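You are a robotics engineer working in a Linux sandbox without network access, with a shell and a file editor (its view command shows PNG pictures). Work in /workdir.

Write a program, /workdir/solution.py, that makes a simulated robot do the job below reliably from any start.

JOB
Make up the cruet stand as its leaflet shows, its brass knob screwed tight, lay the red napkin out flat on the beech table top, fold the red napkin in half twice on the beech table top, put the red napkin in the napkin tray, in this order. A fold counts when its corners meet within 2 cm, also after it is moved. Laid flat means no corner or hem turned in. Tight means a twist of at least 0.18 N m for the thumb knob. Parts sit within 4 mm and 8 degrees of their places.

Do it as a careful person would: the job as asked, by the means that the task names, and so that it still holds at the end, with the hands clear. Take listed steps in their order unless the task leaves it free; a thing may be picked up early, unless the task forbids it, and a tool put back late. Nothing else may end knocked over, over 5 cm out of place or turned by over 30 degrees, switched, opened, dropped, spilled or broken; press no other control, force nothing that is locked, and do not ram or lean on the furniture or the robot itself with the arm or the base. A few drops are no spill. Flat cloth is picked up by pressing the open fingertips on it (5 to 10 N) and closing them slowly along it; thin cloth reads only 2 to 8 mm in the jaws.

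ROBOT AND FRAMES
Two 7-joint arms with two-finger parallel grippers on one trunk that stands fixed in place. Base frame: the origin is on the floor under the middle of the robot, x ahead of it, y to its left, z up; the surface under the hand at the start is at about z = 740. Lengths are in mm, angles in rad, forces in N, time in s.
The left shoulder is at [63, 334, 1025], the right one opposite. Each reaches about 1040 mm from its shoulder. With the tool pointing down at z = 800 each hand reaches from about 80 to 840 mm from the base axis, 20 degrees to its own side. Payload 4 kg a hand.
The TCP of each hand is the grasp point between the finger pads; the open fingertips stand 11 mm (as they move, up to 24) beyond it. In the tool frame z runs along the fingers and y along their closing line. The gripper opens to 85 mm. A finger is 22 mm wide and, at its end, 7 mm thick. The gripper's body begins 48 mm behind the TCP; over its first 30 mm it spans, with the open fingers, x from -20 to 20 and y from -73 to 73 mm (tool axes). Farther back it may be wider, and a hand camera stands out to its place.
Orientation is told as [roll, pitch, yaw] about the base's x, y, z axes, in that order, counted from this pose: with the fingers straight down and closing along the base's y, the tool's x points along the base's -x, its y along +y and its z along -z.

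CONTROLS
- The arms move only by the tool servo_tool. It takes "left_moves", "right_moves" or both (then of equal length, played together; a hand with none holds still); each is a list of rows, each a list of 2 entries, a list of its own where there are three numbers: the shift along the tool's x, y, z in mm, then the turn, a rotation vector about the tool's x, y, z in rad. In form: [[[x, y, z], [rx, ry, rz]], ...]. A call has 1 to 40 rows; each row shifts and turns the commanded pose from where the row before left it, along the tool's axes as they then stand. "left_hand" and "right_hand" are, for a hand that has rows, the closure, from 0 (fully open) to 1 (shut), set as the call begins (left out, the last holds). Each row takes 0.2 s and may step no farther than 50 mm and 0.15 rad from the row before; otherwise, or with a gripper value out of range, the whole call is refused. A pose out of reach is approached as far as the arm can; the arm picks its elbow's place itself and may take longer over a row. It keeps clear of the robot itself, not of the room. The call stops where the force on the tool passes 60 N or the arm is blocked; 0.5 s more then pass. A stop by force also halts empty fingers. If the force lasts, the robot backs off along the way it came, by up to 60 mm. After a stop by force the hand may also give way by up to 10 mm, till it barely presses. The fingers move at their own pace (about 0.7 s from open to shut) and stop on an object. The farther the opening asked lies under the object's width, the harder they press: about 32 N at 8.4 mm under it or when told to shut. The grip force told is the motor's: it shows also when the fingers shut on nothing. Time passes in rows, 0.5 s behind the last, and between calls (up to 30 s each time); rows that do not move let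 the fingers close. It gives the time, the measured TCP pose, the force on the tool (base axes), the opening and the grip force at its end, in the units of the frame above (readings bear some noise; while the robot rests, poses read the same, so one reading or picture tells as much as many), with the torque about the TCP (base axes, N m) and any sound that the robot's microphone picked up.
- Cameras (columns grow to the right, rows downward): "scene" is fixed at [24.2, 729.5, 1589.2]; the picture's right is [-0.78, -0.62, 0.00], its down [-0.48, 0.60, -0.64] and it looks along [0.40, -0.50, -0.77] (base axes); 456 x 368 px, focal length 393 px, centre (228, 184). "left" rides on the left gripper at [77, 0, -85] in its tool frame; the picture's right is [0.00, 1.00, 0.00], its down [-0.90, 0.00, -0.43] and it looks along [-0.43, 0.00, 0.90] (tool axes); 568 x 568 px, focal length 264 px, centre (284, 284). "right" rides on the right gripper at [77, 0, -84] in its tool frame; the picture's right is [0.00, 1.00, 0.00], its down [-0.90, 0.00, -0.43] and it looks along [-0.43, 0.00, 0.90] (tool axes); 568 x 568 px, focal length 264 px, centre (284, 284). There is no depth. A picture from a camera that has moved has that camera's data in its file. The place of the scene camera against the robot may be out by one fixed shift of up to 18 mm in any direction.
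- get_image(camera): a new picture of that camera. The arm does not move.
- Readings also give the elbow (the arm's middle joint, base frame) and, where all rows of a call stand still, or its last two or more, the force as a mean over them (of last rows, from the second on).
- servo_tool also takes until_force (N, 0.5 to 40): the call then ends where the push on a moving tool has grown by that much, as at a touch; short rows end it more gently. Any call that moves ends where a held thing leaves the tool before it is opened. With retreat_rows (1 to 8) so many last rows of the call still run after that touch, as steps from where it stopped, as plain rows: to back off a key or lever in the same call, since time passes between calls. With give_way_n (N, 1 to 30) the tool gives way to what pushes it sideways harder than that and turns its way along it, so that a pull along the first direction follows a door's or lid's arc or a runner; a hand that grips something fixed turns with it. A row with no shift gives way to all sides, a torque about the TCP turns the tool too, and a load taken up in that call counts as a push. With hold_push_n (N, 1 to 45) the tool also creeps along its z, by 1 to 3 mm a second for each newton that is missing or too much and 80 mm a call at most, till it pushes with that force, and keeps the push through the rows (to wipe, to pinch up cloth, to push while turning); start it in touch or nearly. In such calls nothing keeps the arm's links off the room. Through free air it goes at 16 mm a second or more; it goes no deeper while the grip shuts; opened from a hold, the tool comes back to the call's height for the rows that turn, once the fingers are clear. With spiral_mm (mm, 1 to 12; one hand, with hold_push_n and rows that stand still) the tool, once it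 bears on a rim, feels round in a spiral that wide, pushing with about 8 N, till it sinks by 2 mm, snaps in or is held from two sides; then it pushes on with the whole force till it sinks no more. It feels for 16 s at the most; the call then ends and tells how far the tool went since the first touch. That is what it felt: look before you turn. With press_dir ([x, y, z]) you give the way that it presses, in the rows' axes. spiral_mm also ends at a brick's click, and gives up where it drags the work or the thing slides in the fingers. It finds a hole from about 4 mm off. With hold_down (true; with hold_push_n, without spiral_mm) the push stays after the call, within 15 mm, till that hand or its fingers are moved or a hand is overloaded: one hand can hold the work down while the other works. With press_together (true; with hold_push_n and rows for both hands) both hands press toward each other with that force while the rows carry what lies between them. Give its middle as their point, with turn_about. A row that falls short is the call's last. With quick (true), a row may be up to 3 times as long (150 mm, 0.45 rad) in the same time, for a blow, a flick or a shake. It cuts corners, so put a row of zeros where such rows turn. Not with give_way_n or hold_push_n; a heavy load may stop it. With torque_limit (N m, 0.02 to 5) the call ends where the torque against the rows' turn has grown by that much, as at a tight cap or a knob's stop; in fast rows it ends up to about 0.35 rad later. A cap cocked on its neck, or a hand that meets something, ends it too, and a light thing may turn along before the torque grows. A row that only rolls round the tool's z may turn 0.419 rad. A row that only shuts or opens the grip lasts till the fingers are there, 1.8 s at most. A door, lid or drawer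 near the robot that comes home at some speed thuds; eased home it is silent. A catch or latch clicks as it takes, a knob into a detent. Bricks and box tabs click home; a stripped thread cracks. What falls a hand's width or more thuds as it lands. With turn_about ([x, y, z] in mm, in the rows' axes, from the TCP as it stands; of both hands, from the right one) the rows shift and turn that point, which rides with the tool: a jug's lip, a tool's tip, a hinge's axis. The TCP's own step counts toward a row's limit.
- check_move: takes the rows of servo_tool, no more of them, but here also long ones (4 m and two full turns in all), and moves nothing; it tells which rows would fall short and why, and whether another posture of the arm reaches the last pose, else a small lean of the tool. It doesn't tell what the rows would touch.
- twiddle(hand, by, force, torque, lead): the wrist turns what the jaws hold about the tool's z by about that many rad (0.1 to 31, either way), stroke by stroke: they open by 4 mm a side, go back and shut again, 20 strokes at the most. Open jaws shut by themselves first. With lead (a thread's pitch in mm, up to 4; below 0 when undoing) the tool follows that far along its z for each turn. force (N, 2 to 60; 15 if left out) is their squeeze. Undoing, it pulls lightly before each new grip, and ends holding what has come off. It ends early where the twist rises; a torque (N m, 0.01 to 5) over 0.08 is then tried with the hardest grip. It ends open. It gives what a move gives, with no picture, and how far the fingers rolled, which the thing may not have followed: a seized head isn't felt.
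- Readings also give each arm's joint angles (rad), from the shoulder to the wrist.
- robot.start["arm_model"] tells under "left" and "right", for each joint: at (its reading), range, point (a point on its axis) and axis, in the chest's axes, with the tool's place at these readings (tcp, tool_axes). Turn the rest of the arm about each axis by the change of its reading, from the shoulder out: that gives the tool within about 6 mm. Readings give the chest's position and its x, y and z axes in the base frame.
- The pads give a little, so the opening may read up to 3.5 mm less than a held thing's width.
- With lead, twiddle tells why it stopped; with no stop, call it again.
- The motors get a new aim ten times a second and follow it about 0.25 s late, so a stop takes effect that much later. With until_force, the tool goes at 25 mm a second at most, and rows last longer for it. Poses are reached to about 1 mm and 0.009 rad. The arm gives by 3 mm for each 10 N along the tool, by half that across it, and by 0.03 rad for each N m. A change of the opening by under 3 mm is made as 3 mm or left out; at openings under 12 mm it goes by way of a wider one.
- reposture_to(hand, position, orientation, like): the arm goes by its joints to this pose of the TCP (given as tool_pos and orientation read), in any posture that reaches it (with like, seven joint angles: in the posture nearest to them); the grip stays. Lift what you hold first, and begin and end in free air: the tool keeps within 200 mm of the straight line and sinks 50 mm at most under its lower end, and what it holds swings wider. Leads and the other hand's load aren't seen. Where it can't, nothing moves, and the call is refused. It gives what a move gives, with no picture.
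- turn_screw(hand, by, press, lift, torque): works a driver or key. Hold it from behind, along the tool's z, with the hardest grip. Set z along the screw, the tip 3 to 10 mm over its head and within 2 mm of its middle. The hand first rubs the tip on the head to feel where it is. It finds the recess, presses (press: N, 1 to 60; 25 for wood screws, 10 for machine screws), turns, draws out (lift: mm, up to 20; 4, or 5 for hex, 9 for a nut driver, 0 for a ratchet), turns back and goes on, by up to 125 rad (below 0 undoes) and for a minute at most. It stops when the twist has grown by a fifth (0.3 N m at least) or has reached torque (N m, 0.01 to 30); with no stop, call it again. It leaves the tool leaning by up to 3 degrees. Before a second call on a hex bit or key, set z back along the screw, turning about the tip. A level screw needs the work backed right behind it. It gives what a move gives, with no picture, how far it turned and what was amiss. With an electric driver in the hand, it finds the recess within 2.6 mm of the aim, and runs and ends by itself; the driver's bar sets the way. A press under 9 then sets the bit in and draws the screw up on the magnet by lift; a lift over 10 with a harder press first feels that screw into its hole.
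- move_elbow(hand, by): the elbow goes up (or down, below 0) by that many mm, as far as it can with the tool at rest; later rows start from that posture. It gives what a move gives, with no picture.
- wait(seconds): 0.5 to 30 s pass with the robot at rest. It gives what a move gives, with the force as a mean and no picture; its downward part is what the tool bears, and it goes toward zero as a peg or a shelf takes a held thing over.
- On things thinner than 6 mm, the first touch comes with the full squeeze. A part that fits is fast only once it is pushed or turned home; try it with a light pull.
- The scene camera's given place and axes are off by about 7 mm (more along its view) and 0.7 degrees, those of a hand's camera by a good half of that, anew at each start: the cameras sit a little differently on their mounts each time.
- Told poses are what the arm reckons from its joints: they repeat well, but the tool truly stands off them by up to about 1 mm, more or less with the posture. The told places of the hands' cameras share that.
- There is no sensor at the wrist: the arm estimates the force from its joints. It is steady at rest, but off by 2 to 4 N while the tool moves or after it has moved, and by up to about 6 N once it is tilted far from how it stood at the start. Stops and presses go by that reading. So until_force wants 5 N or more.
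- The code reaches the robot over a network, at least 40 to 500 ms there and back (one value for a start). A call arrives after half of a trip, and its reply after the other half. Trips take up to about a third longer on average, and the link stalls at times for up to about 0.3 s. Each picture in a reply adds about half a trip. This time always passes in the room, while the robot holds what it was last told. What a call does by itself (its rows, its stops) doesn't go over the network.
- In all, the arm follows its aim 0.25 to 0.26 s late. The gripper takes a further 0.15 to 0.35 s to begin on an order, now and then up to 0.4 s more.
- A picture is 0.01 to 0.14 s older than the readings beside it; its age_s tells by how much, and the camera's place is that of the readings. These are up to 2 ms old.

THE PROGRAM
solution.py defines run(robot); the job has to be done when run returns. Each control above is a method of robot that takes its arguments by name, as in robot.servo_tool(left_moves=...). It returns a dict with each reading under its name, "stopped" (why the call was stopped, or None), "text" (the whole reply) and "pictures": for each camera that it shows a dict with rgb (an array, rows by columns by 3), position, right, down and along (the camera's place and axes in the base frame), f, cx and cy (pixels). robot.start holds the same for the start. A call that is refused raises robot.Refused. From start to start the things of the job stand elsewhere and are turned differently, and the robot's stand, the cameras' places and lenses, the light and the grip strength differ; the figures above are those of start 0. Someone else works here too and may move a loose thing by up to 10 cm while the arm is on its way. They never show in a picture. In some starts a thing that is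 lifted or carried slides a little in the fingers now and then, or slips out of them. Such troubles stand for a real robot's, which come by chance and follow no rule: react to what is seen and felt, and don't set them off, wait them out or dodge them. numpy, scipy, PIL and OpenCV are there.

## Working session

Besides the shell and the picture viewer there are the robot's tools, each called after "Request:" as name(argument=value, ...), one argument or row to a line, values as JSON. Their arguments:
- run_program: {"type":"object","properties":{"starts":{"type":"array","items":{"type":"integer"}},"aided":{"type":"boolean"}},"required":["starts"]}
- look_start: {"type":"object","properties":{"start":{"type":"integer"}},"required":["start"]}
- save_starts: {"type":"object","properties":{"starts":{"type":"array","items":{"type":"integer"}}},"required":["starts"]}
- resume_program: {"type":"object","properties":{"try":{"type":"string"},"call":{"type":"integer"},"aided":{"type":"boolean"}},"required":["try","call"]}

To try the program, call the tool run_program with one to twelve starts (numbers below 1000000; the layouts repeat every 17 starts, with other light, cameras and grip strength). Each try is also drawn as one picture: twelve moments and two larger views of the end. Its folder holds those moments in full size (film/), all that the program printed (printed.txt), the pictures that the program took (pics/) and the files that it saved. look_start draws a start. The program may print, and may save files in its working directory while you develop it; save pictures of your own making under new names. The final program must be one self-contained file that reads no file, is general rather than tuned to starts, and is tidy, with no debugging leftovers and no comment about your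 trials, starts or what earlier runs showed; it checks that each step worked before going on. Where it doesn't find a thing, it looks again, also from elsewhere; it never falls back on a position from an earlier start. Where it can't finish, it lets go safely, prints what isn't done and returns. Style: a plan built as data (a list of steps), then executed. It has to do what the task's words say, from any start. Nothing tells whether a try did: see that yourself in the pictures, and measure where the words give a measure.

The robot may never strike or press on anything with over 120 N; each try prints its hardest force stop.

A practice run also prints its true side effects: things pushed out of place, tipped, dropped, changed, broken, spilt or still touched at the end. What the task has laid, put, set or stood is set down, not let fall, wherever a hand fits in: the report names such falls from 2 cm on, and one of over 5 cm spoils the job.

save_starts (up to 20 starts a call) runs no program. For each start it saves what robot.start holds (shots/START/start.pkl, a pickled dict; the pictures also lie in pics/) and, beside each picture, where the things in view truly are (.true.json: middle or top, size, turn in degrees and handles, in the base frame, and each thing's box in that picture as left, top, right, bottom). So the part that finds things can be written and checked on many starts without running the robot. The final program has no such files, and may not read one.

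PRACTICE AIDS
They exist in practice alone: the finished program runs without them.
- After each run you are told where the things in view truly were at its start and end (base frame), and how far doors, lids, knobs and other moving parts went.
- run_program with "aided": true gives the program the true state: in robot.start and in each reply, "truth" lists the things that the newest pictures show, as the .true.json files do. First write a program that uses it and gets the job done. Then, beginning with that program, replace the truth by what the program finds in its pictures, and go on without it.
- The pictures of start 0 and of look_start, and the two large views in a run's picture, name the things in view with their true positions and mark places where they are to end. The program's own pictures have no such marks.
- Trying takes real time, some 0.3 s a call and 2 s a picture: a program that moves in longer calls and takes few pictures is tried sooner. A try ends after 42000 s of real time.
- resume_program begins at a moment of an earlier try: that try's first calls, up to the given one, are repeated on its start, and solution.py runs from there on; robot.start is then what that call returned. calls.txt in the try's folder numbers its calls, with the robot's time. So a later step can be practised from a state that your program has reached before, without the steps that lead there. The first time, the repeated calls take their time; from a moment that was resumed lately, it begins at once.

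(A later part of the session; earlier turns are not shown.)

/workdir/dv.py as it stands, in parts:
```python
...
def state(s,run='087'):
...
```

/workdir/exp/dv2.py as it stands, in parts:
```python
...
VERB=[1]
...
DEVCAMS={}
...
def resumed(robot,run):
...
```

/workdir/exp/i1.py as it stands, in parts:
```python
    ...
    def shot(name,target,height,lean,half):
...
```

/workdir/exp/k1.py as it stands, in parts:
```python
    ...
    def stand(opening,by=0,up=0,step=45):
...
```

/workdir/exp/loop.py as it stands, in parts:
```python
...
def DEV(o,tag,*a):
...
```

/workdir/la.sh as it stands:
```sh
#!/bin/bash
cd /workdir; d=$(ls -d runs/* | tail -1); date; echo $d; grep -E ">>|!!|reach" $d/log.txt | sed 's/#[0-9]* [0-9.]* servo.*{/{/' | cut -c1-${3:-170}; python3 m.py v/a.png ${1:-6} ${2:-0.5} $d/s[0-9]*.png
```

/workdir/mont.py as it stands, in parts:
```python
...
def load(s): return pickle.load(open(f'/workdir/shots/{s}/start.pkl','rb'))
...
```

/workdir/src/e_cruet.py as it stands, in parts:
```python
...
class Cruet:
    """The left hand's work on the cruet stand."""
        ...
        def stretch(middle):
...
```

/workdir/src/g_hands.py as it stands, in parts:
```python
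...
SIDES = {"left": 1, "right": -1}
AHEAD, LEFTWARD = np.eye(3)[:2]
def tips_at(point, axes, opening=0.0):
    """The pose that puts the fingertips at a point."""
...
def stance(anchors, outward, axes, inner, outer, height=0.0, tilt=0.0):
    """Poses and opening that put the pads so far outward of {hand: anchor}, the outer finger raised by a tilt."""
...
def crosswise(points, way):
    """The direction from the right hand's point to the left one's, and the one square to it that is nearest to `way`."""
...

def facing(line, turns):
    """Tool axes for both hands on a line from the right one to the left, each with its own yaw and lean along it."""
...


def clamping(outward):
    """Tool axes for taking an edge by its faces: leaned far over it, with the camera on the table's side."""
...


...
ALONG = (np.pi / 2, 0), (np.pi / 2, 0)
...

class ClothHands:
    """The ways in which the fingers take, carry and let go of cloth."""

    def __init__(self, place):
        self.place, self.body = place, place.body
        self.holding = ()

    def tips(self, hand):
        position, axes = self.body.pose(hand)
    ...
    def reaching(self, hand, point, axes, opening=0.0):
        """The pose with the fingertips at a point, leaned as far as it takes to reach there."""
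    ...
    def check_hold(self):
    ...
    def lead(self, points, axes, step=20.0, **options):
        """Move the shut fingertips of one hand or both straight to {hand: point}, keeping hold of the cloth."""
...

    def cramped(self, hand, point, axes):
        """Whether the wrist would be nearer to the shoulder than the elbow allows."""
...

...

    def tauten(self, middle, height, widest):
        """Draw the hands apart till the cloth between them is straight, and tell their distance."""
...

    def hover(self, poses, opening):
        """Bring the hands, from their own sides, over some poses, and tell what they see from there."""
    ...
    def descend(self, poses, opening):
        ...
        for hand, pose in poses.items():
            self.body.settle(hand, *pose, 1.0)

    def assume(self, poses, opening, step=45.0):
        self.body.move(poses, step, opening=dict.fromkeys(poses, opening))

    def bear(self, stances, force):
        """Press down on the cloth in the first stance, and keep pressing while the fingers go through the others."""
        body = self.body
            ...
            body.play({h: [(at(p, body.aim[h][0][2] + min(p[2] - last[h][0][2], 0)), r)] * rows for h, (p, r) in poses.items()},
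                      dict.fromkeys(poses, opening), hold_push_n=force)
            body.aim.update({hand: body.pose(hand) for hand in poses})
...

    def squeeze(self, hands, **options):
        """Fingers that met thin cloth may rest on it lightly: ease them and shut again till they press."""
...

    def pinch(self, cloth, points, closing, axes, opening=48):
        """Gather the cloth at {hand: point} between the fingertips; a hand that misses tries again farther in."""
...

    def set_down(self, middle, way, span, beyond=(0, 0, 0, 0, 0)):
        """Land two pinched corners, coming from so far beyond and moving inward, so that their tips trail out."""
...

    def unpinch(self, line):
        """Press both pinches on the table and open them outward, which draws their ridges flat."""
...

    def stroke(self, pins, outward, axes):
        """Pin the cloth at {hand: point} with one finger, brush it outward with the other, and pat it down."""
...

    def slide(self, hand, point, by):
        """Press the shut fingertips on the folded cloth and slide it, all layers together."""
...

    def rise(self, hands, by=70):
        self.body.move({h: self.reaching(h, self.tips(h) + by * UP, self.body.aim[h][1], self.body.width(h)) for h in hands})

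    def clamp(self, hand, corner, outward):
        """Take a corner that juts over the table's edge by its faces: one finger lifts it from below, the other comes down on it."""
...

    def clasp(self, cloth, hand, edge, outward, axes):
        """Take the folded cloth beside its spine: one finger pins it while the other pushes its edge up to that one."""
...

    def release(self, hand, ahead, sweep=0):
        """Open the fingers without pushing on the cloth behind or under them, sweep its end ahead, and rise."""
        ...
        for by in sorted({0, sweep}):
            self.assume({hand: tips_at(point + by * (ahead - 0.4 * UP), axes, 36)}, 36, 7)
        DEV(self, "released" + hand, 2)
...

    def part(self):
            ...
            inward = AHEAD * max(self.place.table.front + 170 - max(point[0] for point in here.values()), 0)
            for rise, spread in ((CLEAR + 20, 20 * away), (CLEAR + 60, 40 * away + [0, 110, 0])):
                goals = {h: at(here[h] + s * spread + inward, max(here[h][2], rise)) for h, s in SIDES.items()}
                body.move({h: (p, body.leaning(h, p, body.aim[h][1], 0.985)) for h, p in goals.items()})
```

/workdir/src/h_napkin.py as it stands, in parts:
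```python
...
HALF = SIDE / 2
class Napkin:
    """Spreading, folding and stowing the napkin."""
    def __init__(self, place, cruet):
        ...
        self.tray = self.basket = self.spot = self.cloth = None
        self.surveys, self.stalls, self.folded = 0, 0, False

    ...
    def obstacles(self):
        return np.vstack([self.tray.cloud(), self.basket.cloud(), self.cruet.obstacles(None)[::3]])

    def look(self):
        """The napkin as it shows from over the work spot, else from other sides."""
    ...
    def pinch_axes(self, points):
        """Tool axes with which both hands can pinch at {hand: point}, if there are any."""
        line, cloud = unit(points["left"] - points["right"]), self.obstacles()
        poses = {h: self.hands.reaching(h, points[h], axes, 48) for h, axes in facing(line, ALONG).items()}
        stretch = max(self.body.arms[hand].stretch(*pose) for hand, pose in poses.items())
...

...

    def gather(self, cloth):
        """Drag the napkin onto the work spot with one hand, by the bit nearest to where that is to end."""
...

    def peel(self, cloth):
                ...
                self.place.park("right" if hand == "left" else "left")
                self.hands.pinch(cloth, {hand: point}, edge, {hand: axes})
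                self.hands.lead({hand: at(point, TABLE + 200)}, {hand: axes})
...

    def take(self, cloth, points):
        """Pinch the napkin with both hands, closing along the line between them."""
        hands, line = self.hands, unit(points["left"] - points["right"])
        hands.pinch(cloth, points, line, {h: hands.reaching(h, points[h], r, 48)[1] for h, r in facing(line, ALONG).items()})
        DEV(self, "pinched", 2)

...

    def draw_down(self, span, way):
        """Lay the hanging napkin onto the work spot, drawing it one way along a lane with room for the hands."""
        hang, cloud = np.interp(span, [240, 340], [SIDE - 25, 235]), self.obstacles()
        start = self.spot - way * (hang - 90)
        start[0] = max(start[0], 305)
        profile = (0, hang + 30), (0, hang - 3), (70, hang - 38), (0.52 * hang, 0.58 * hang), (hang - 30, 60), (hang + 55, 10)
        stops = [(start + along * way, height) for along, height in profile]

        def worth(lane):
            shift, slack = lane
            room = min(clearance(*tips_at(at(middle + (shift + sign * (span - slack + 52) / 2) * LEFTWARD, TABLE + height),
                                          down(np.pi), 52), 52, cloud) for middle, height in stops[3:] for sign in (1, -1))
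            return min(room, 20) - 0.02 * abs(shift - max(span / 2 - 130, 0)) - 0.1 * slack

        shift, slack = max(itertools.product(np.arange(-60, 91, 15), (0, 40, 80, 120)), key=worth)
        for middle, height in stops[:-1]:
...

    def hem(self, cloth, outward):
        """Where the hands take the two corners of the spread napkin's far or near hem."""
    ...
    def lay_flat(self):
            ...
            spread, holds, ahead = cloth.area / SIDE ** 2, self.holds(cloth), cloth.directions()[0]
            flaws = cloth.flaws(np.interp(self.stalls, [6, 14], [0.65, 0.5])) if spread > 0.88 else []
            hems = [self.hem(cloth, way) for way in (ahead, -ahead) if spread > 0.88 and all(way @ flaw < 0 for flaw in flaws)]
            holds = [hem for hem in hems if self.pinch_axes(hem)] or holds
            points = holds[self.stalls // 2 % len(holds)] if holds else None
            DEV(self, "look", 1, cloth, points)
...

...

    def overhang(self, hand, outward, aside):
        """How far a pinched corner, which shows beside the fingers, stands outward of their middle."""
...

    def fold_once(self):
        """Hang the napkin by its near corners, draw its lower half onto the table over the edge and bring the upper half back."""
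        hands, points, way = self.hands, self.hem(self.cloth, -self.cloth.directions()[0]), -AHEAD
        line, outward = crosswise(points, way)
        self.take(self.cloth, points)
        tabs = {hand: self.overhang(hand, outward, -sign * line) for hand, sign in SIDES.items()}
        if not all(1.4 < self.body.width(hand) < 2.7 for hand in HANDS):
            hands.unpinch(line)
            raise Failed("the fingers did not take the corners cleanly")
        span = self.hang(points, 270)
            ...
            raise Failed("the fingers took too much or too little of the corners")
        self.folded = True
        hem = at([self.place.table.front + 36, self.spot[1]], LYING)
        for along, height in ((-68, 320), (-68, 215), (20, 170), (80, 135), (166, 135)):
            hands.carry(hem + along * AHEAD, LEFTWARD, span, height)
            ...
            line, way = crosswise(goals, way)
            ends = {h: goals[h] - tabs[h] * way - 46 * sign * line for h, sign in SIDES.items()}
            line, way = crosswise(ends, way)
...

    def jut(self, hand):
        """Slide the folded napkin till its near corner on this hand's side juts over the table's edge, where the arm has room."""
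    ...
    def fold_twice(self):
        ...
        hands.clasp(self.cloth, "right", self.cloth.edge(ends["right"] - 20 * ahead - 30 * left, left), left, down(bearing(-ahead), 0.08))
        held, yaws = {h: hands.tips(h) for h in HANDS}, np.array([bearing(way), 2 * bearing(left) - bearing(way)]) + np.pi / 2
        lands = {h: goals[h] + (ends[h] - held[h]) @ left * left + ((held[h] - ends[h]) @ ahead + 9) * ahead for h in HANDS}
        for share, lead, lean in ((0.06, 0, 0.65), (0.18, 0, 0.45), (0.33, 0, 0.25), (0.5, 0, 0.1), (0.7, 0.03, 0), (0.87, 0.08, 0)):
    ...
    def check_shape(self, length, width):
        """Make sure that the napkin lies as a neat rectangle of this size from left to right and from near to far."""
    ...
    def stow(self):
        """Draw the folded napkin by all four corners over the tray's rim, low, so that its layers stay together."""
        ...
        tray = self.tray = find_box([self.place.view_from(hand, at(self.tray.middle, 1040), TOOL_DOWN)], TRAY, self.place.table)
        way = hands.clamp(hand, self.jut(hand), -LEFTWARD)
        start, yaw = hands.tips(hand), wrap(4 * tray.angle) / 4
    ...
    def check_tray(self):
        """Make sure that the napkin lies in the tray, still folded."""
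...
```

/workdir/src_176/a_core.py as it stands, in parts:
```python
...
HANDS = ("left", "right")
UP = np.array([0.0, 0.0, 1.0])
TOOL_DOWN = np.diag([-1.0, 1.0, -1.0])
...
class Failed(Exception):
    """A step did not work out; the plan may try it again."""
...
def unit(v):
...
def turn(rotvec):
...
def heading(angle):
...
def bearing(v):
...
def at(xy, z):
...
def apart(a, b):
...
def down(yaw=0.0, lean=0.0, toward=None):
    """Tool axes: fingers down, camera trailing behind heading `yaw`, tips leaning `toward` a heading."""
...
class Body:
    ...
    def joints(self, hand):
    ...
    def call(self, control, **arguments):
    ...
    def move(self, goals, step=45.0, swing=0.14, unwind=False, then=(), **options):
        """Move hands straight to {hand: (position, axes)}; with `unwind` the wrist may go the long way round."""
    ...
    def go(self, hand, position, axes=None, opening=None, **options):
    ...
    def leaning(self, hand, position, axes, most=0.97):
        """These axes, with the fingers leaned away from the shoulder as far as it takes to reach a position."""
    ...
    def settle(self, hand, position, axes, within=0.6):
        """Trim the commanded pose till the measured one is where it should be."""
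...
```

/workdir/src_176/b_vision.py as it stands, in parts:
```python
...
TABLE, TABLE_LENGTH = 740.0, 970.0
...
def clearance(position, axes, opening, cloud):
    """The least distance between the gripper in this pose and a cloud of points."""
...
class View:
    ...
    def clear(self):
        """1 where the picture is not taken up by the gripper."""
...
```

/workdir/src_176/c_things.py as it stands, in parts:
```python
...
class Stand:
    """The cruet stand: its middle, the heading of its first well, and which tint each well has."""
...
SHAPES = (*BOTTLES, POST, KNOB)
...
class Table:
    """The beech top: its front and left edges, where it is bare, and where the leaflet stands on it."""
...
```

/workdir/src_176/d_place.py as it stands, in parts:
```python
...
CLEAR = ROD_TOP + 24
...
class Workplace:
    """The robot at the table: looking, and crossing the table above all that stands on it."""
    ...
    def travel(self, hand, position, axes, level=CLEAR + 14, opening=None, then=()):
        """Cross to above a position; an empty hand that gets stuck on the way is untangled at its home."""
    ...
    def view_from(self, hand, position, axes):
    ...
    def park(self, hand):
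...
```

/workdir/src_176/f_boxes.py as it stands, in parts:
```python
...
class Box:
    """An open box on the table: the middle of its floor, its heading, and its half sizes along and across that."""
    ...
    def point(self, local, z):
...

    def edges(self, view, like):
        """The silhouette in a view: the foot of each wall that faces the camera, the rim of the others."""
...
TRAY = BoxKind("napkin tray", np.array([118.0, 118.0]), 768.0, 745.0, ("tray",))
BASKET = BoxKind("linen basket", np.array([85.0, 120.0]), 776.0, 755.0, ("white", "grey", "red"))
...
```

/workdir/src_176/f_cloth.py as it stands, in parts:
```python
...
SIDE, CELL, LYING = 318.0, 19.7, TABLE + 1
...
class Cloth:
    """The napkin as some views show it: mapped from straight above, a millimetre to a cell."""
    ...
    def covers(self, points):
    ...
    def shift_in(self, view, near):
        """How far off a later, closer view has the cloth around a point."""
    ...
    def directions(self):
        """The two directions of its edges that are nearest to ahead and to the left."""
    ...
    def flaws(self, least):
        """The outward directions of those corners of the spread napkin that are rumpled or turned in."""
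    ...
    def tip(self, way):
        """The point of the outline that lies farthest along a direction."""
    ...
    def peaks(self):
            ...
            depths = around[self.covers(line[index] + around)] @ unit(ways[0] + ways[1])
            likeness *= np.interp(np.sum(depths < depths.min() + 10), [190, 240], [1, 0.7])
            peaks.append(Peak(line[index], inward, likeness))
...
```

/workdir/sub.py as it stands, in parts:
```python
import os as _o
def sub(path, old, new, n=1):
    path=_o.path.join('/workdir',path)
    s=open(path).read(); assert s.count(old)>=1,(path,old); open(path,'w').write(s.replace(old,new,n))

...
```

```bash
cd /workdir && python3 - <<'E'
exec(open('/workdir/sub.py').read())
G,H,F='src/g_hands.py','src/h_napkin.py','src/f_cloth.py'
import re
def cut(path,a,b):
    s=open(path).read(); i=s.index(a); j=s.index(b,i) if b else len(s); open(path,'w').write(s[:i]+s[j:])
def put(path,a,b,new):
    s=open(path).read(); i=s.index(a); j=s.index(b,i) if b else len(s); open(path,'w').write(s[:i]+new+s[j:])
open('sub.py','a').write('''
def put(path,a,b,new):
    s=open(path).read(); i=s.index(a); j=s.index(b,i) if b else len(s); open(path,'w').write(s[:i]+new+s[j:])
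''')
sub(F,'[190, 240], [1, 0.7])','[190, 240], [1, 0.6])')
sub('src/f_boxes.py','''    def edges(self, view, like):''','''    def lid(self):
        """Points all over the opening."""
        return np.array([self.point(self.kind.half * share, self.kind.rim)
                         for share in itertools.product(np.linspace(-1, 1, 17), repeat=2)])

    def edges(self, view, like):''')
sub(H,'np.vstack([self.tray.cloud(), self.basket.cloud(), self.cruet.obstacles(None)[::3]])','np.vstack([self.cruet.obstacles(None)[::3], *(part for box in (self.tray, self.basket) for part in (box.cloud(), box.lid()))])')
put(G,'def clamping(outward):','class ClothHands:','''def clamp_way(edge, way, lean):
    """Poses and openings for taking an edge that juts over the table's: leaned far along `way`, the camera on the table's side."""
    axes = down(bearing(way) + np.pi / 2 * np.sign(way[1]), lean, bearing(-way))
    edge, closing, stances = edge + TAB * min(way[0], 0) * AHEAD, axes[:, 1] * np.sign(axes[2, 1]), []
    for inward, height, opening in ((-30, 35, 72), (-30, -42, 72), (22, -42, 72), (22, -18, 38), (23, -4, 16), (TAB, 5, 0)):
        shy = max(5 + way[0] * (90 - inward), 0) * (opening > 20)
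        stances.append((tips_at(edge - inward * way - shy * AHEAD + height * UP + opening / 2 * closing, axes, opening), opening))
    return stances


JUT, TAB = 26.0, 24.0  # how far a corner is slid over the table's edge, and how deep it is taken between the pads


''')
put(G,'def facing(line, turns):','def clamp_way','''def facing(line):
    """Tool axes that close along a line from right to left, with the camera ahead."""
    return down(bearing(line) + np.pi / 2)


''')
sub(G,'''        self.holding = ()

    def tips''','''        self.holding, self.idle_forces = (), {hand: [0.0] for hand in HANDS}

    def tips''')
put(G,'    def cramped(self','    def tauten','''    def cramped(self, hand, position, axes):
        """Whether the wrist would be nearer to the shoulder than the elbow allows."""
        return self.body.arms[hand].stretch(position, axes) < 0.365

    def tipped(self, points, axes):
        """These axes for {hand: point} close by the robot, the wrists tipped forward as far as the elbows need."""
        for lean in np.arange(0, 0.5, 0.04):
            tipped = {hand: turn(LEFTWARD * lean) @ axes[hand] for hand in points}
            if not any(self.cramped(hand, *tips_at(point - 12 * AHEAD, tipped[hand])) for hand, point in points.items()):
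                break
        return tipped

    def lead_close(self, points, axes):
        self.lead(points, self.tipped(points, axes))

    def carry(self, middle, line, span, height, step=20.0, **options):
        """Bring both hands onto a line, so high above the table."""
        points = {hand: at(middle + sign * span / 2 * line, TABLE + height) for hand, sign in SIDES.items()}
        return self.lead(points, dict.fromkeys(HANDS, facing(line)), step, **options)

''')
sub(G,'''            self.body.settle(hand, *pose, 1.0)
''','''            self.body.settle(hand, *pose, 1.0)
            self.idle_forces[hand].append(self.body.force(hand)[2])

    def reading(self, hands, force):
        """What these hands read when they truly press with a force."""
        return float(force + np.clip(np.mean([np.median(self.idle_forces[hand][-5:]) for hand in hands]) - 0.5, 0, 5))
''')
sub(G,'dict.fromkeys(poses, opening), hold_push_n=force)','dict.fromkeys(poses, opening), hold_push_n=self.reading(poses, force))')
put(G,'    def pinch(self','    def set_down','''    def pinch(self, cloth, points, closing, axes, opening=48, thickest=np.inf):
        """Gather the cloth at {hand: point} between the fingertips.

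        A hand that misses tries again farther in, and one that gets too many layers farther out."""
        poses, _ = stance({h: p + 8 * UP for h, p in points.items()}, closing, axes, -opening / 2, opening / 2)
        views, width = self.hover(poses, opening), self.body.width
        poses = {h: (p + cloth.shift_in(views[h], p), r) for h, (p, r) in poses.items()}
        self.descend(poses, opening)
        self.holding = tuple(points)
        for force, most in ((6.5, thickest), (8, thickest), (9, np.inf), (10, np.inf)):
            self.bear([(poses, opening), (poses, 0)], force)
            self.squeeze(poses)
            thick = [hand for hand in poses if 3.2 < width(hand) <= most]
            if thick:
                self.rise(thick, 16)
            poses = {h: (p + (7 if width(h) < 0.6 else -7) * unit(at(cloth.middle - p, 0)), r)
                     for h, (p, r) in poses.items() if not 0.6 <= width(h) <= most}
            if not poses:
                return
            log(">>   missed", *((h, width(h)) for h in poses))
            self.rise(poses, 14)
            self.assume({h: (p + 6 * UP, r) for h, (p, r) in poses.items()}, opening)
            self.assume(poses, opening)
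        raise Failed("the fingers do not get hold of the napkin")

''')
put(G,'    def stroke(self','    def rise','''    def slide(self, hand, point, goal, yaws):
        """Press the open fingertips on the folded cloth, and slide and turn it with all its layers."""
        ends = [at(end, TABLE + 9) for end in (point, goal)]
        upright = self.tipped({hand: min(ends, key=lambda end: apart(end, self.body.arms[hand].shoulder))}, {hand: down(np.pi)})[hand]
        start, end = (tips_at(tips, turn(UP * yaw) @ upright, 64) for tips, yaw in zip(ends, yaws))
        self.place.travel(hand, *start, opening=64)
        self.descend({hand: start}, 64)
        self.bear([({hand: start}, 64)], 7)
        self.body.go(hand, at(end[0], self.body.aim[hand][0][2]), end[1], step=10, swing=0.05, hold_push_n=self.reading([hand], 7))
        self.rise([hand])

''')
put(G,'    def clamp(self','    def clasp','''    def clamping(self, hand, edge, cloud, least_yaw):
        """The direction to lean to and the stances for a clamp for which the arm has room, if there is one."""
        for yaw, lean in itertools.product(np.arange(0.2, least_yaw, -0.05), (0.85, 0.97)):
            way = heading(SIDES[hand] * (np.pi / 2 + yaw))
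            stances = clamp_way(edge, way, lean)
            if not any(self.cramped(hand, *pose) for pose, _ in stances) \\
                    and all(clearance(*pose, opening, cloud) > 1 for pose, opening in stances[1:3]):
                return way, stances
        return None

    def clamp(self, hand, edge, cloud):
        """Take a corner that juts over the table's edge by its faces: one finger lifts it from below, the other comes down on it."""
        body, clamping = self.body, self.clamping(hand, edge, cloud, -0.3)
        if clamping is None:
            raise Failed("the arm has no room to take the corner")
        way, stances = clamping
        position, axes = stances[0][0]
        log(">>   way", way.round(2), axes[2, 2].round(2))
        self.assume({hand: (at(position, 1000), axes)}, 72)
        for index, (pose, opening) in enumerate(stances):
            self.assume({hand: pose}, opening, 10 if index else 30)
            if not index:
                body.call("move_elbow", hand=hand, by=200)
                log(">>   elbow", body.now[hand + "_elbow"], body.joints(hand))
            DEV(self, f"c{opening}", 2)
        self.holding = hand,
        self.squeeze([hand])
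        self.check_hold()
        return way

''')
sub(G,'self.assume({hand: tips_at(point + by * (ahead - 0.4 * UP), axes, 36)}, 36, 7)','self.assume({hand: self.reaching(hand, point + by * (ahead - 0.4 * UP), axes, 36)}, 36, 7)')
put(G,'            for rise, spread in ((CLEAR + 20',None,'''            for rise, spread in ((CLEAR + 20, 20 * away), (CLEAR + 60, 40 * away + [0, 110, 0])):
                goals = {h: at(here[h] + s * spread + inward, max(here[h][2], rise)) for h, s in SIDES.items()}
                body.move({h: (p, body.leaning(h, p, facing(-body.aim[h][1][:, 1]), 0.985)) for h, p in goals.items()})
''')
sub(H,'for h, axes in facing(line, ALONG).items()}','for h in HANDS}'); sub(H,'self.hands.reaching(h, points[h], axes, 48)','self.hands.reaching(h, points[h], facing(line), 48)')
sub(H,'''{h: hands.reaching(h, points[h], r, 48)[1] for h, r in facing(line, ALONG).items()})''','''{h: hands.reaching(h, points[h], facing(line), 48)[1] for h in HANDS},
                    thickest=self.thickest(cloth, points))''')
sub(H,'''                self.hands.pinch(cloth, {hand: point}, edge, {hand: axes})''','''                self.hands.pinch(cloth, {hand: point}, edge, {hand: axes}, thickest=self.thickest(cloth, {hand: point}))''')
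sub(H,'''    def gather(self, cloth):''','''    def thickest(self, cloth, points):
        """How thick a pinch may be: a nip at the very edge is to take one layer only."""
        return np.inf if cloth.covers(np.array(list(points.values()))).any() else self.ply + 0.25

    def gather(self, cloth):''')
sub(H,'self.surveys, self.stalls, self.folded = 0, 0, False','self.surveys, self.stalls, self.folded, self.ply, self.depth = 0, 0, False, 2.2, HALF')
put(H,'    def draw_down(','        def worth','''    def draw_down(self, span, way):
        """Lay the hanging napkin onto the work spot, drawing it one way along a lane with room for the hands.

        Hung by two corners, it is drawn over the table's edge, which combs its lower corners out."""
        if 205 < span < 262:
            way, start = AHEAD, at([self.place.table.front - 32, self.spot[1]], LYING)
            end = self.spot[0] + 145 - start[0]
            profile = (0, 320), (0, 190), (90, 160), (200, 115), (end - 70, 60), (end, 10)
        else:
            hang = np.interp(span, [240, 340], [SIDE - 25, 235])
            start = np.maximum(self.spot - way * (hang - 90), [305, -np.inf, 0])
            profile = (0, hang + 30), (0, hang - 3), (70, hang - 38), (0.52 * hang, 0.58 * hang), (hang - 30, 60), (hang + 55, 10)
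        stops, cloud = [(start + along * way, height) for along, height in profile], self.obstacles()

''')
sub(H,'''            flaws = cloth.flaws(np.interp(self.stalls, [6, 14], [0.65, 0.5])) if spread > 0.88 else []
            hems = [self.hem(cloth, way) for way in (ahead, -ahead) if spread > 0.88 and all(way @ flaw < 0 for flaw in flaws)]
            holds = [hem for hem in hems if self.pinch_axes(hem)] or holds
''','''            flaws = cloth.flaws(0.55) if spread > 0.88 else []
            ways = sorted((-ahead, ahead), key=lambda way: sum(way @ flaw > 0 for flaw in flaws)) if spread > 0.88 else ()
            holds = [hem for hem in (self.hem(cloth, way) for way in ways) if self.pinch_axes(hem)][:1 + (self.stalls > 3)] or holds
''')
cut(H,'    def overhang(self','    def fold_once')
sub(H,'''        line, outward = crosswise(points, way)
        self.take(self.cloth, points)
        tabs = {hand: self.overhang(hand, outward, -sign * line) for hand, sign in SIDES.items()}
        if not all(1.4 < self.body.width(hand) < 2.7 for hand in HANDS):
            hands.unpinch(line)
''','''        self.take(self.cloth, points)
        if not all(1.4 < self.body.width(hand) < 2.7 for hand in HANDS):
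            hands.unpinch(crosswise(points, way)[0])
''')
sub(H,'        self.folded = True\n','        self.folded, self.ply = True, max(map(self.body.width, HANDS))\n')
sub(H,'goals[h] - tabs[h] * way - 46 * sign * line','goals[h] - 13 * way - 46 * sign * line')
put(H,'    def jut(self','        held, yaws','''    def jut_spot(self, hand, cloth, twist, ys):
        """The first of these places along the table's edge with room for the folded napkin and for the hand that takes its corner."""
        cloud, side = self.obstacles(), SIDES[hand]
        length = np.ptp(cloth.outline @ cloth.directions()[1])
        for least_yaw, y in itertools.product((-0.01, -0.11, -0.21), ys):
            corner = at([self.place.table.front - JUT, y], LYING)
            ahead, outward = ((cloud - corner) @ turn(UP * twist) * [1, side, 0]).T[:2]
            if not np.any((ahead < HALF + 12) & (-length - 12 < outward) & (outward < 26)) and all(
                    self.hands.clamping(hand, corner + [8, slack, 0], cloud, least_yaw) for slack in (-6, 6)):
                return corner
        raise Failed("there is no room for the napkin at the table's edge")

    def jut(self, hand, twist, ys):
        """Slide the folded napkin till its near corner on this hand's side juts over the table's edge; tells where to take it."""
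        place, side, cloth = self.place, SIDES[hand], self.cloth
        goal = self.jut_spot(hand, cloth, twist, ys)
        place.park("right" if hand == "left" else "left")
        for tries in range(4):
            view = place.view_from(hand, at([place.table.front - 20, cloth.middle[1] + 40 * side], 1000), down(np.pi))
            cloth = self.cloth = Cloth([view], cloth.middle, 330)
            ahead, left = cloth.directions()
            near, far = (cloth.corner(way, side * left) for way in (-ahead, ahead))
            brink = place.table.brink(view, near + 60 * side * left)
            if near[0] > brink:
                self.depth = (far - near) @ ahead
            near, goal[0] = near - ahead * max(self.depth - (far - near) @ ahead, 0), brink - JUT
            DEV(self, "jut", 1, cloth)
            log(">>   by", (goal - near).round(), round(twist - bearing(ahead), 2), "depth", round(self.depth), "goal", goal)
            if np.all(np.abs([*(goal - near)[:2], twist - bearing(ahead)]) < np.array([4, 8, 0.05]) * (1 + tries / 3)):
                return cloth.edge(near + (brink - 6 - near[0]) * ahead - 25 * side * left, side * LEFTWARD) * [0, 1, 1] + (brink - 18) * AHEAD
            offset = np.array([85, -80 * side, 0])
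            self.hands.slide(hand, near + turn(UP * bearing(ahead)) @ offset, goal + turn(UP * twist) @ offset, (bearing(ahead), twist))
            cloth.middle = cloth.middle + goal - near
        raise Failed("the corner does not jut over the table's edge")

    def fold_twice(self):
        """Turn the left end of the strip over onto the right end, held by its corners and by its spine."""
        hands, arm = self.hands, self.body.arms["right"]
        ys = np.arange(100, 360, 5)
        easy = max(y for y in ys if arm.stretch(*tips_at([self.place.table.front + 137, y + 15, TABLE], TOOL_DOWN)) < 0.97)
        edge = self.jut("left", 0.17, sorted(ys[ys < easy + 45], key=lambda y: abs(y - easy)))
        ahead, left = self.cloth.directions()
        ends, goals = ({h: self.cloth.corner(way, -sign * ahead) for h, sign in SIDES.items()} for way in (left, -left))
        ends["left"] -= ahead * (self.depth - (ends["right"] - ends["left"]) @ ahead)
        spine = self.cloth.edge(ends["right"] - 20 * ahead - 30 * left, left)
        leaned = [down(bearing(-ahead), lean) for lean in np.arange(0.08, -0.4, -0.04)]
        way = hands.clamp("left", edge, self.obstacles())
        if self.body.width("left") < self.ply - 0.45:
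            hands.release("left", left)
            raise Failed("the fingers did not take both layers")
        hands.clasp(self.cloth, "right", spine, left, next((r for r in leaned if arm.stretch(*tips_at(spine, r)) < 0.985), leaned[-1]))
''')
sub(H,'((held[h] - ends[h]) @ ahead + 9) * ahead','((held[h] - ends[h]) @ ahead + 6) * ahead')
sub(H,'way = hands.clamp(hand, self.jut(hand), -LEFTWARD)','way = hands.clamp(hand, self.jut(hand, -0.08, self.cloth.tip(-LEFTWARD)[1] + np.arange(0, 260, 5)), self.obstacles())')
sub(H,'''        hands.clasp(self.cloth, "right", spine''','''        hands.clasp(self.cloth, "right", spine''')
E
grep -n "ALONG\|WRISTS\|facing(" src/*.py | cut -c1-150; cat > exp/e1.py <<'E'
def run(robot):
    nk,b=resumed(robot,f'169_start{ST}'); log('>> began',_time.strftime('%H:%M:%S'),nk.place.table.front); hs=nk.hands
    VERB[0]=2; DEVCAMS.clear(); DEVCAMS.update(clasped='r',landed='l',c0='l')
    cl=nk.look()
    if cl.area>0.7*SIDE**2: nk.fold_once(); nk.check_shape(SIDE,HALF)
    nk.fold_twice(); shot(nk,nk.look(),'packet',(),130,nk.cloth.middle); DEVCAMS.update(c0='r'); nk.stow(); nk.check_tray()
E
cat > k10.py <<'E'
exec(open('/workdir/dv.py').read())
import types,time
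def log(*a): pass
seen=set()
for d in sorted(glob.glob('runs/1[67][0-9]_*/state.pkl')+glob.glob('runs/158_*/state.pkl')):
    s=int(d.split('start')[1].split('/')[0])
    if s%17 in seen: continue
    seen.add(s%17); st=pickle.load(open(d,'rb')); rb=types.SimpleNamespace(start=pickle.load(open('shots/0/start.pkl','rb')))
    w=Workplace(rb); w.table=Table.__new__(Table); w.table.__dict__.update(st['table'])
    c=Cruet(w); c.stand=Stand(*st['stand']); c.board=st['board']; c.fitted=list(SHAPES); nk=Napkin(w,c); nk.tray,nk.basket=[Box(k,*a) for k,a in zip((TRAY,BASKET),st['boxes'])]
    ys=np.arange(100,360,5); arm=w.body.arms['right']; easy=max(y for y in ys if arm.stretch(*tips_at([w.table.front+137,y+15,TABLE],TOOL_DOWN))<0.97); o=[]; t=time.time()
    for h,L,tw in(('left',318,0.17),('right',159,-0.08)):
        cl=types.SimpleNamespace(outline=np.array([[0,0,0],[0,L,0]]),directions=lambda:(AHEAD,LEFTWARD))
        try:
            g=nk.jut_spot(h,cl,tw,sorted(ys[ys<easy+45],key=lambda y:abs(y-easy)) if h=='left' else g[1]-313+np.arange(0,260,5)); way,sts=nk.hands.clamping(h,g+[8,0,0],nk.obstacles(),-0.3); o+=[h,g[1],'yaw',round(-way[0],2),'lean',round(np.arccos(-sts[0][0][1][2,2]),2)]
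        except Failed as e: o+=[h,'none']
    print(s%17,round(w.table.front),round(w.table.left),'spot',st['spot'][:2].round(),'stand',c.stand.middle[:2].round(),'easy',easy,*o,f'{time.time()-t:.1f}s')
E
python3 k10.py | sort -k2,2n -k1,1n
```

```text
src/g_hands.py:27:def facing(line):
src/g_hands.py:103:        return self.lead(points, dict.fromkeys(HANDS, facing(line)), step, **options)
src/g_hands.py:272:                body.move({h: (p, body.leaning(h, p, facing(-body.aim[h][1][:, 1]), 0.985)) for h, p in goals.items()})
src/h_napkin.py:99:        poses = {h: self.hands.reaching(h, points[h], facing(line), 48) for h in HANDS}
src/h_napkin.py:176:        hands.pinch(cloth, points, line, {h: hands.reaching(h, points[h], facing(line), 48)[1] for h in HANDS},
3 250 600 spot [480. 110.] stand [582. 499.] easy 280 left 300.0 yaw 0.05 lean 0.97 right 132.0 yaw 0.05 lean 0.85 0.1s
11 250 495 spot [480. 110.] stand [611. 395.] easy 280 left 305.0 yaw 0.05 lean 0.97 right 132.0 yaw 0.05 lean 0.85 0.1s
12 250 495 spot [480.  40.] stand [609. 395.] easy 280 left 300.0 yaw 0.05 lean 0.97 right 132.0 yaw 0.05 lean 0.85 0.1s
4 255 545 spot [480.  80.] stand [594. 445.] easy 275 left 295.0 yaw 0.05 lean 0.97 right 132.0 yaw 0.05 lean 0.85 0.1s
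0 300 595 spot [480. 135.] stand [620. 495.] easy 250 left 250.0 yaw 0.05 lean 0.97 right 82.0 yaw -0.0 lean 0.85 0.0s
2 300 595 spot [480. 185.] stand [600. 497.] easy 250 left 250.0 yaw 0.05 lean 0.97 right 82.0 yaw -0.0 lean 0.85 0.0s
5 300 495 spot [480.  90.] stand [660. 396.] easy 250 left 250.0 yaw 0.05 lean 0.97 right 82.0 yaw -0.0 lean 0.85 0.1s
6 300 445 spot [480.  30.] stand [611. 344.] easy 250 left 250.0 yaw 0.05 lean 0.97 right 82.0 yaw -0.0 lean 0.85 0.1s
10 300 440 spot [480.  30.] stand [631. 317.] easy 250 left 245.0 yaw 0.05 lean 0.97 right 82.0 yaw -0.0 lean 0.85 0.1s
15 300 545 spot [480. 155.] stand [669. 446.] easy 250 left 250.0 yaw 0.05 lean 0.97 right 82.0 yaw -0.0 lean 0.85 0.0s
1 350 540 spot [530. 100.] stand [661. 441.] easy 215 left 215.0 yaw 0.15 lean 0.97 right -43.0 yaw -0.0 lean 0.85 0.0s
7 350 545 spot [530.  70.] stand [690. 427.] easy 215 left 215.0 yaw 0.15 lean 0.97 right -43.0 yaw -0.0 lean 0.85 0.1s
9 350 445 spot [530.  30.] stand [711. 346.] easy 215 left 215.0 yaw 0.15 lean 0.97 right -98.0 yaw -0.0 lean 0.97 0.0s
13 350 595 spot [530. 220.] stand [671. 495.] easy 215 left 225.0 yaw 0.15 lean 0.97 right 2.0 yaw 0.05 lean 0.85 0.1s
14 350 445 spot [530.  30.] stand [669. 345.] easy 215 left 215.0 yaw 0.15 lean 0.97 right -98.0 yaw -0.0 lean 0.97 0.0s
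8 395 495 spot [575.  65.] stand [725. 395.] easy 180 left 180.0 yaw 0.2 lean 0.85 right -93.0 yaw 0.05 lean 0.85 0.1s
16 395 395 spot [575.   0.] stand [706. 295.] easy 180 left 180.0 yaw 0.2 lean 0.85 right -133.0 yaw 0.15 lean 0.85 0.0s
```

```bash
cd /workdir && python3 - <<'E'
exec(open('/workdir/sub.py').read())
G,H,F='src/g_hands.py','src/h_napkin.py','src/f_cloth.py'
sub(G,'def clamp_way(edge, way, lean):','def clamp_way(edge, way):'); sub(G,'np.sign(way[1]), lean, bearing(-way))','np.sign(way[1]), 0.95, bearing(-way))')
sub(G,'for yaw, lean in itertools.product(np.arange(0.2, least_yaw, -0.05), (0.85, 0.97)):','for yaw in np.arange(0.2, least_yaw, -0.05):'); sub(G,'clamp_way(edge, way, lean)','clamp_way(edge, way)')
sub(H,'''        hem = at([self.place.table.front + 36, self.spot[1]], LYING)
''','''        front = self.place.table.front
        hem = at([front + 36, max(self.tray.cloud()[:, 1].max() + 185, np.interp(front, [250, 400], [90, 30]))], LYING)
''')
E
python3 k10.py | sort -k2,2n -k1,1n | cut -d' ' -f1,2,12- | head -9; ./mk.sh exp/dv2.py exp/o0.py exp/e1.py
```

```text
3 250 left 305.0 yaw 0.05 lean 0.95 right 157.0 yaw 0.05 lean 0.95 0.0s
11 250 left 315.0 yaw 0.1 lean 0.95 right 157.0 yaw 0.05 lean 0.95 0.1s
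12 250 280 left 305.0 yaw 0.05 lean 0.95 right 157.0 yaw 0.05 lean 0.95 0.0s
4 255 275 left 300.0 yaw -0.0 lean 0.95 right 152.0 yaw 0.05 lean 0.95 0.0s
0 300 left 250.0 yaw 0.05 lean 0.95 right 102.0 yaw -0.0 lean 0.95 0.0s
2 300 left 250.0 yaw 0.05 lean 0.95 right 102.0 yaw -0.0 lean 0.95 0.0s
5 300 250 left 245.0 yaw -0.15 lean 0.95 right 102.0 yaw -0.0 lean 0.95 0.0s
6 300 250 left 250.0 yaw 0.05 lean 0.95 right 102.0 yaw -0.0 lean 0.95 0.0s
10 300 250 left 245.0 yaw -0.0 lean 0.95 right 102.0 yaw -0.0 lean 0.95 0.0s
```

Request:
resume_program(
  try="172_start91",
  call=397,
  aided=true,
)

```text
start 91: the program ran to its end; ended at 1127 s after 117 calls; force stops 0; side effects: none; picture: runs/178_start91/film.png
truly, at the start (base frame, mm): cruet stand middle [614.0, 238.0, 803.0], turned -89.0 degrees; handle post middle [415.0, 352.0, 796.0], turned -95.0 degrees; salt shaker middle [335.0, 126.0, 778.0], turned -148.0 degrees; pepper shaker middle [453.0, 258.0, 778.0], turned 80.0 degrees; sesame oil cruet middle [471.0, 168.0, 784.0], turned 32.0 degrees; rice vinegar cruet middle [530.0, 38.0, 784.0], turned -152.0 degrees; thumb knob middle [401.0, 398.0, 751.0], turned -5.0 degrees; red napkin middle [812.0, -315.0, 770.0], its own corners [[823.0, -186.0, 759.0], [705.0, -331.0, 756.0], [821.0, -448.0, 757.0], [915.0, -295.0, 757.0]], 32% lying open; beech table top top [648.0, -50.0, 740.0], turned -90.0 degrees; napkin tray top [458.0, -370.0, 745.0], turned -90.0 degrees; napkin tray middle [458.0, -370.0, 754.0], turned -90.0 degrees; peg board middle [385.0, 355.0, 755.0], turned -95.0 degrees; linen basket middle [810.0, -315.0, 758.0], turned -123.0 degrees
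truly, at the end (base frame, mm): cruet stand middle [612.0, 343.0, 803.0], turned -81.0 degrees; handle post middle [612.0, 344.0, 810.0], turned -82.0 degrees; salt shaker middle [566.0, 375.0, 790.0], turned 138.0 degrees; pepper shaker middle [579.0, 298.0, 790.0], turned 134.0 degrees; sesame oil cruet middle [644.0, 388.0, 796.0], turned -94.0 degrees; rice vinegar cruet middle [657.0, 310.0, 796.0], turned -8.0 degrees; thumb knob middle [612.0, 343.0, 865.0], turned 70.0 degrees; red napkin middle [467.0, -399.0, 752.0], its own corners [[390.0, -477.0, 747.0], [391.0, -470.0, 747.0], [395.0, -471.0, 747.0], [400.0, -472.0, 746.0]], 25% lying open; beech table top top [648.0, -50.0, 740.0], turned -90.0 degrees; napkin tray top [458.0, -370.0, 745.0], turned -90.0 degrees; napkin tray middle [458.0, -370.0, 754.0], turned -90.0 degrees; peg board middle [385.0, 355.0, 755.0], turned -95.0 degrees; splash collar middle [423.0, -665.0, 753.0], turned -90.0 degrees; linen basket middle [811.0, -315.0, 758.0], turned -123.0 degrees
```

```bash
cd /workdir && ./la.sh 6 0.6 190
```

```text
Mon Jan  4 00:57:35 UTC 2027
runs/178_start91
>> began 00:49:46 300.0
>> jut call 6 t 953.3 open 0.52 area 0.477 01 [331, 201, 741] [1, -4, 4] 32 [333, -118, 741] [0, 2, 1]
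>>   by [-60.  46.   0.] 0.17 depth 154 goal [271.5 250.  741. ]
>> jut call 15 t 968.8 open 0.51 area 0.476 01 [274, 242, 731] [0, -3, 11] 32 [333, -70, 741] [0, 1, 1]
>>   by [-1.  6.  0.] -0.01 depth 154 goal [271.5 250.  741. ]
>>   way [0. 1. 0.] -0.58
#18 975.8 move_ L0 [274.6, 269.0, 814.8] [0.95, -0.0, 3.14] q[2.4, -0.9, 1.0, 1.7] F[0, -2, 2] w72.5 g0.1  [1s] {'left hand out of reach, approached as far as the arm can': 'row 1'}
>>   elbow [310.0, 514.1, 1308.0] [-0.616  0.829  0.147  2.389 -0.932  0.984  1.717]
>>   c72      #19 01 [274, 242, 731] [0, -3, 11] 32 [333, -70, 741] [0, 1, 1] tips [([275, 257, 806], 72.5), ([400, -420, 1068], 85.1)]
>>   c72      #21 01 [274, 242, 731] [0, -3, 11] 32 [333, -70, 741] [0, 1, 1] tips [([274, 256, 729], 72.5), ([400, -420, 1068], 85.1)]
>>   c72      #23 01 [274, 242, 731] [0, -3, 11] 32 [333, -70, 741] [0, 1, 1] tips [([274, 205, 729], 72.5), ([400, -420, 1068], 85.1)]
>>   c38      #25 01 [272, 242, 737] [2, -4, 6] 32 [333, -70, 741] [0, 1, 1] tips [([274, 215, 739], 38.4), ([400, -420, 1068], 85.1)]
>>   c16      #27 01 [275, 241, 754] [1, -4, 3] 32 [333, -70, 741] [0, 1, 1] tips [([280, 220, 745], 16.3), ([400, -420, 1068], 85.1)]
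>>   c0       #29 01 [275, 240, 759] [1, -2, 0] 32 [332, -69, 741] [-1, 1, 1] tips [([279, 224, 747], 2.1), ([400, -420, 1068], 85.1)]
>>   clasped  #39 01 [277, 241, 759] [0, -2, 0] 32 [331, -67, 741] [-1, 1, 1] tips [([280, 224, 747], 2.1), ([403, 230, 742], 2.8)]
>>   over0.06 #41 10 [284, 219, 790] [-1, 2, 2] 32 [331, -67, 741] [-1, 1, 1] tips [([285, 208, 775], 2.1), ([407, 212, 769], 2.8)]
>>   over0.18 #43 10 [290, 184, 831] [0, 1, 3] 32 [331, -66, 741] [-1, 1, 1] tips [([292, 176, 814], 2.1), ([414, 183, 815], 2.8)]
>>   over0.33 #45 10 [297, 139, 860] [0, 1, 3] 32 [331, -66, 741] [-1, 1, 1] tips [([301, 135, 842], 2.1), ([421, 144, 842], 2.8)]
>>   over0.5  #47 10 [308, 89, 870] [-1, 1, 4] 32 [330, -66, 741] [-1, 2, 1] tips [([311, 89, 852], 2.1), ([430, 99, 852], 2.8)]
>>   over0.7  #49 10 [320, 33, 855] [-1, 0, 3] 32 [330, -66, 741] [-1, 2, 1] tips [([323, 34, 837], 2.1), ([442, 41, 832], 2.8)]
>>   over0.87 #51 10 [334, -13, 816] [-1, 0, 3] 32 [330, -66, 741] [-2, 2, 1] tips [([336, -12, 798], 2.1), ([452, -16, 769], 2.8)]
>>   releasedright #54 10 [331, -13, 817] [0, 0, 3] 32 [330, -66, 741] [-2, 2, 0] tips [([334, -11, 799], 2.1), ([461, -64, 762], 36.1)]
>>   goal [332.7980208  -65.01580066 741.        ] [335.7980208  -70.01580066 741.        ]
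>>   landed   #62 order 3210 [330, -65, 741] [[-3, 0, 1], [6, 9, 21], [6, 6, 24]] SPREAD 25 12 tips [([339, -43, 753], 2.1), ([400, -420, 1069], 85.1)]
>>   releasedleft #64 order 3210 [330, -65, 741] [[-3, 0, 1], [4, -4, 7], [1, -8, 11]] SPREAD 13 8 tips [([341, -56, 765], 36.1), ([400, -420, 1069], 85.1)]
>>   open     #66 order 3210 [330, -65, 741] [[-3, 0, 0], [-1, -4, 1], [4, -12, 5]] SPREAD 14 13 tips [([340, -56, 834], 36.1), ([401, -420, 1069], 85.1)]
>> packet call 71 t 1049.8 open 0.25 area 0.235 order 3210 [330, -65, 741] [[-3, 0, 0], [-1, -4, 1], [4, -12, 5]] SPREAD 14 13
>> jut call 76 t 1061.8 open 0.25 area 0.244 order 3210 [330, -65, 741] [[-3, 0, 0], [-1, -4, 1], [4, -12, 5]] SPREAD 14 13
>>   by [-60. 178.   0.] -0.21 depth 153 goal [269.5  97.  741. ]
>> jut call 85 t 1078.1 open 0.26 area 0.246 order 1230 [274, 111, 731] [[2, 4, 1], [4, 2, 1], [1, -8, 4]] SPREAD 12 12
>>   by [-1. -1.  0.] -0.01 depth 153 goal [269.5  97.  741. ]
>>   way [ 0. -1.  0.] -0.58
#88 1087.6 move_ R0 [272.2, 76.1, 813.7] [-0.95, -0.0, 3.14] q[2.5, 0.8, -0.9, -1.3] F[-2, 1, 1] w72.5 g0.0  [2s] {'right hand out of reach, approached as far as the arm can': 'row 1'}
>>   elbow [352.8, -198.1, 1296.1] [ 0.442  0.873 -0.239  2.456  0.775 -0.923 -1.269]
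>>   c72      #89 order 1230 [274, 111, 731] [[2, 4, 1], [4, 2, 1], [1, -8, 4]] SPREAD 12 12 tips [([400, 420, 1069], 85.1), ([272, 88, 805], 72.5)]
>>   c72      #91 order 1230 [274, 111, 731] [[2, 4, 1], [4, 2, 1], [1, -8, 4]] SPREAD 12 12 tips [([400, 420, 1069], 85.1), ([272, 88, 729], 72.5)]
>>   c72      #93 order 1230 [274, 111, 731] [[2, 4, 1], [4, 2, 1], [1, -8, 4]] SPREAD 12 12 tips [([400, 420, 1069], 85.1), ([271, 140, 728], 72.5)]
>>   c38      #95 order 1230 [274, 110, 731] [[2, 4, 1], [4, 3, 1], [1, -7, 4]] SPREAD 11 11 tips [([400, 420, 1069], 85.1), ([272, 130, 738], 38.4)]
>>   c16      #97 order 3210 [276, 114, 742] [[-3, 1, 0], [-3, -3, 2], [-1, -11, 7]] SPREAD 14 12 tips [([400, 420, 1069], 85.1), ([277, 125, 743], 16.1)]
>>   c0       #99 order 3210 [276, 117, 748] [[-3, 0, 0], [-3, -6, 4], [-3, -15, 11]] SPREAD 18 15 tips [([400, 420, 1069], 85.1), ([277, 121, 746], 2.8)]
>>   drag     #101 order 3210 [286, 107, 788] [[-3, 1, 0], [-3, -4, 5], [-3, -13, 14]] SPREAD 19 14 tips [([400, 420, 1069], 85.1), ([287, 111, 785], 2.8)]
>>   drag     #103 order 3210 [346, 57, 808] [[-3, 1, 0], [-4, -4, 5], [-4, -13, 13]] SPREAD 19 14 tips [([400, 420, 1069], 85.1), ([346, 61, 805], 2.8)]
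>>   drag     #105 order 3210 [500, -319, 857] [[-3, 0, 0], [-3, -3, 6], [-3, -8, 16]] SPREAD 18 8 tips [([400, 420, 1069], 85.1), ([501, -316, 853], 2.8)]
>>   drag     #107 order 3210 [462, -379, 844] [[-3, 1, 0], [-4, -2, 6], [-4, -8, 16]] SPREAD 18 9 tips [([400, 420, 1069], 85.1), ([462, -375, 840], 2.8)]
>>   drag     #109 order 3210 [417, -417, 799] [[-3, 1, 0], [-3, -2, 7], [-3, -6, 17]] SPREAD 18 7 tips [([400, 420, 1069], 85.1), ([419, -414, 795], 2.8)]
>>   drag     #111 order 2310 [392, -435, 767] [[3, -1, 1], [-1, -2, 6], [-2, -5, 17]] SPREAD 17 6 tips [([400, 420, 1069], 85.1), ([395, -433, 763], 2.8)]
>>   releasedright #113 order 3210 [400, -472, 746] [[-6, 4, 9], [-8, 9, 22], [-12, 6, 33]] SPREAD 35 13 tips [([400, 420, 1069], 85.1), ([395, -448, 768], 36.1)]
>> stowed call 117 t 1126.4 open 0.25 area 0.239 order 3012 [400, -472, 746] [[-10, -5, 1], [-9, 2, 1], [-5, 1, 1]] SPREAD 11 11
>>   size [161. 172.] 0.96
```

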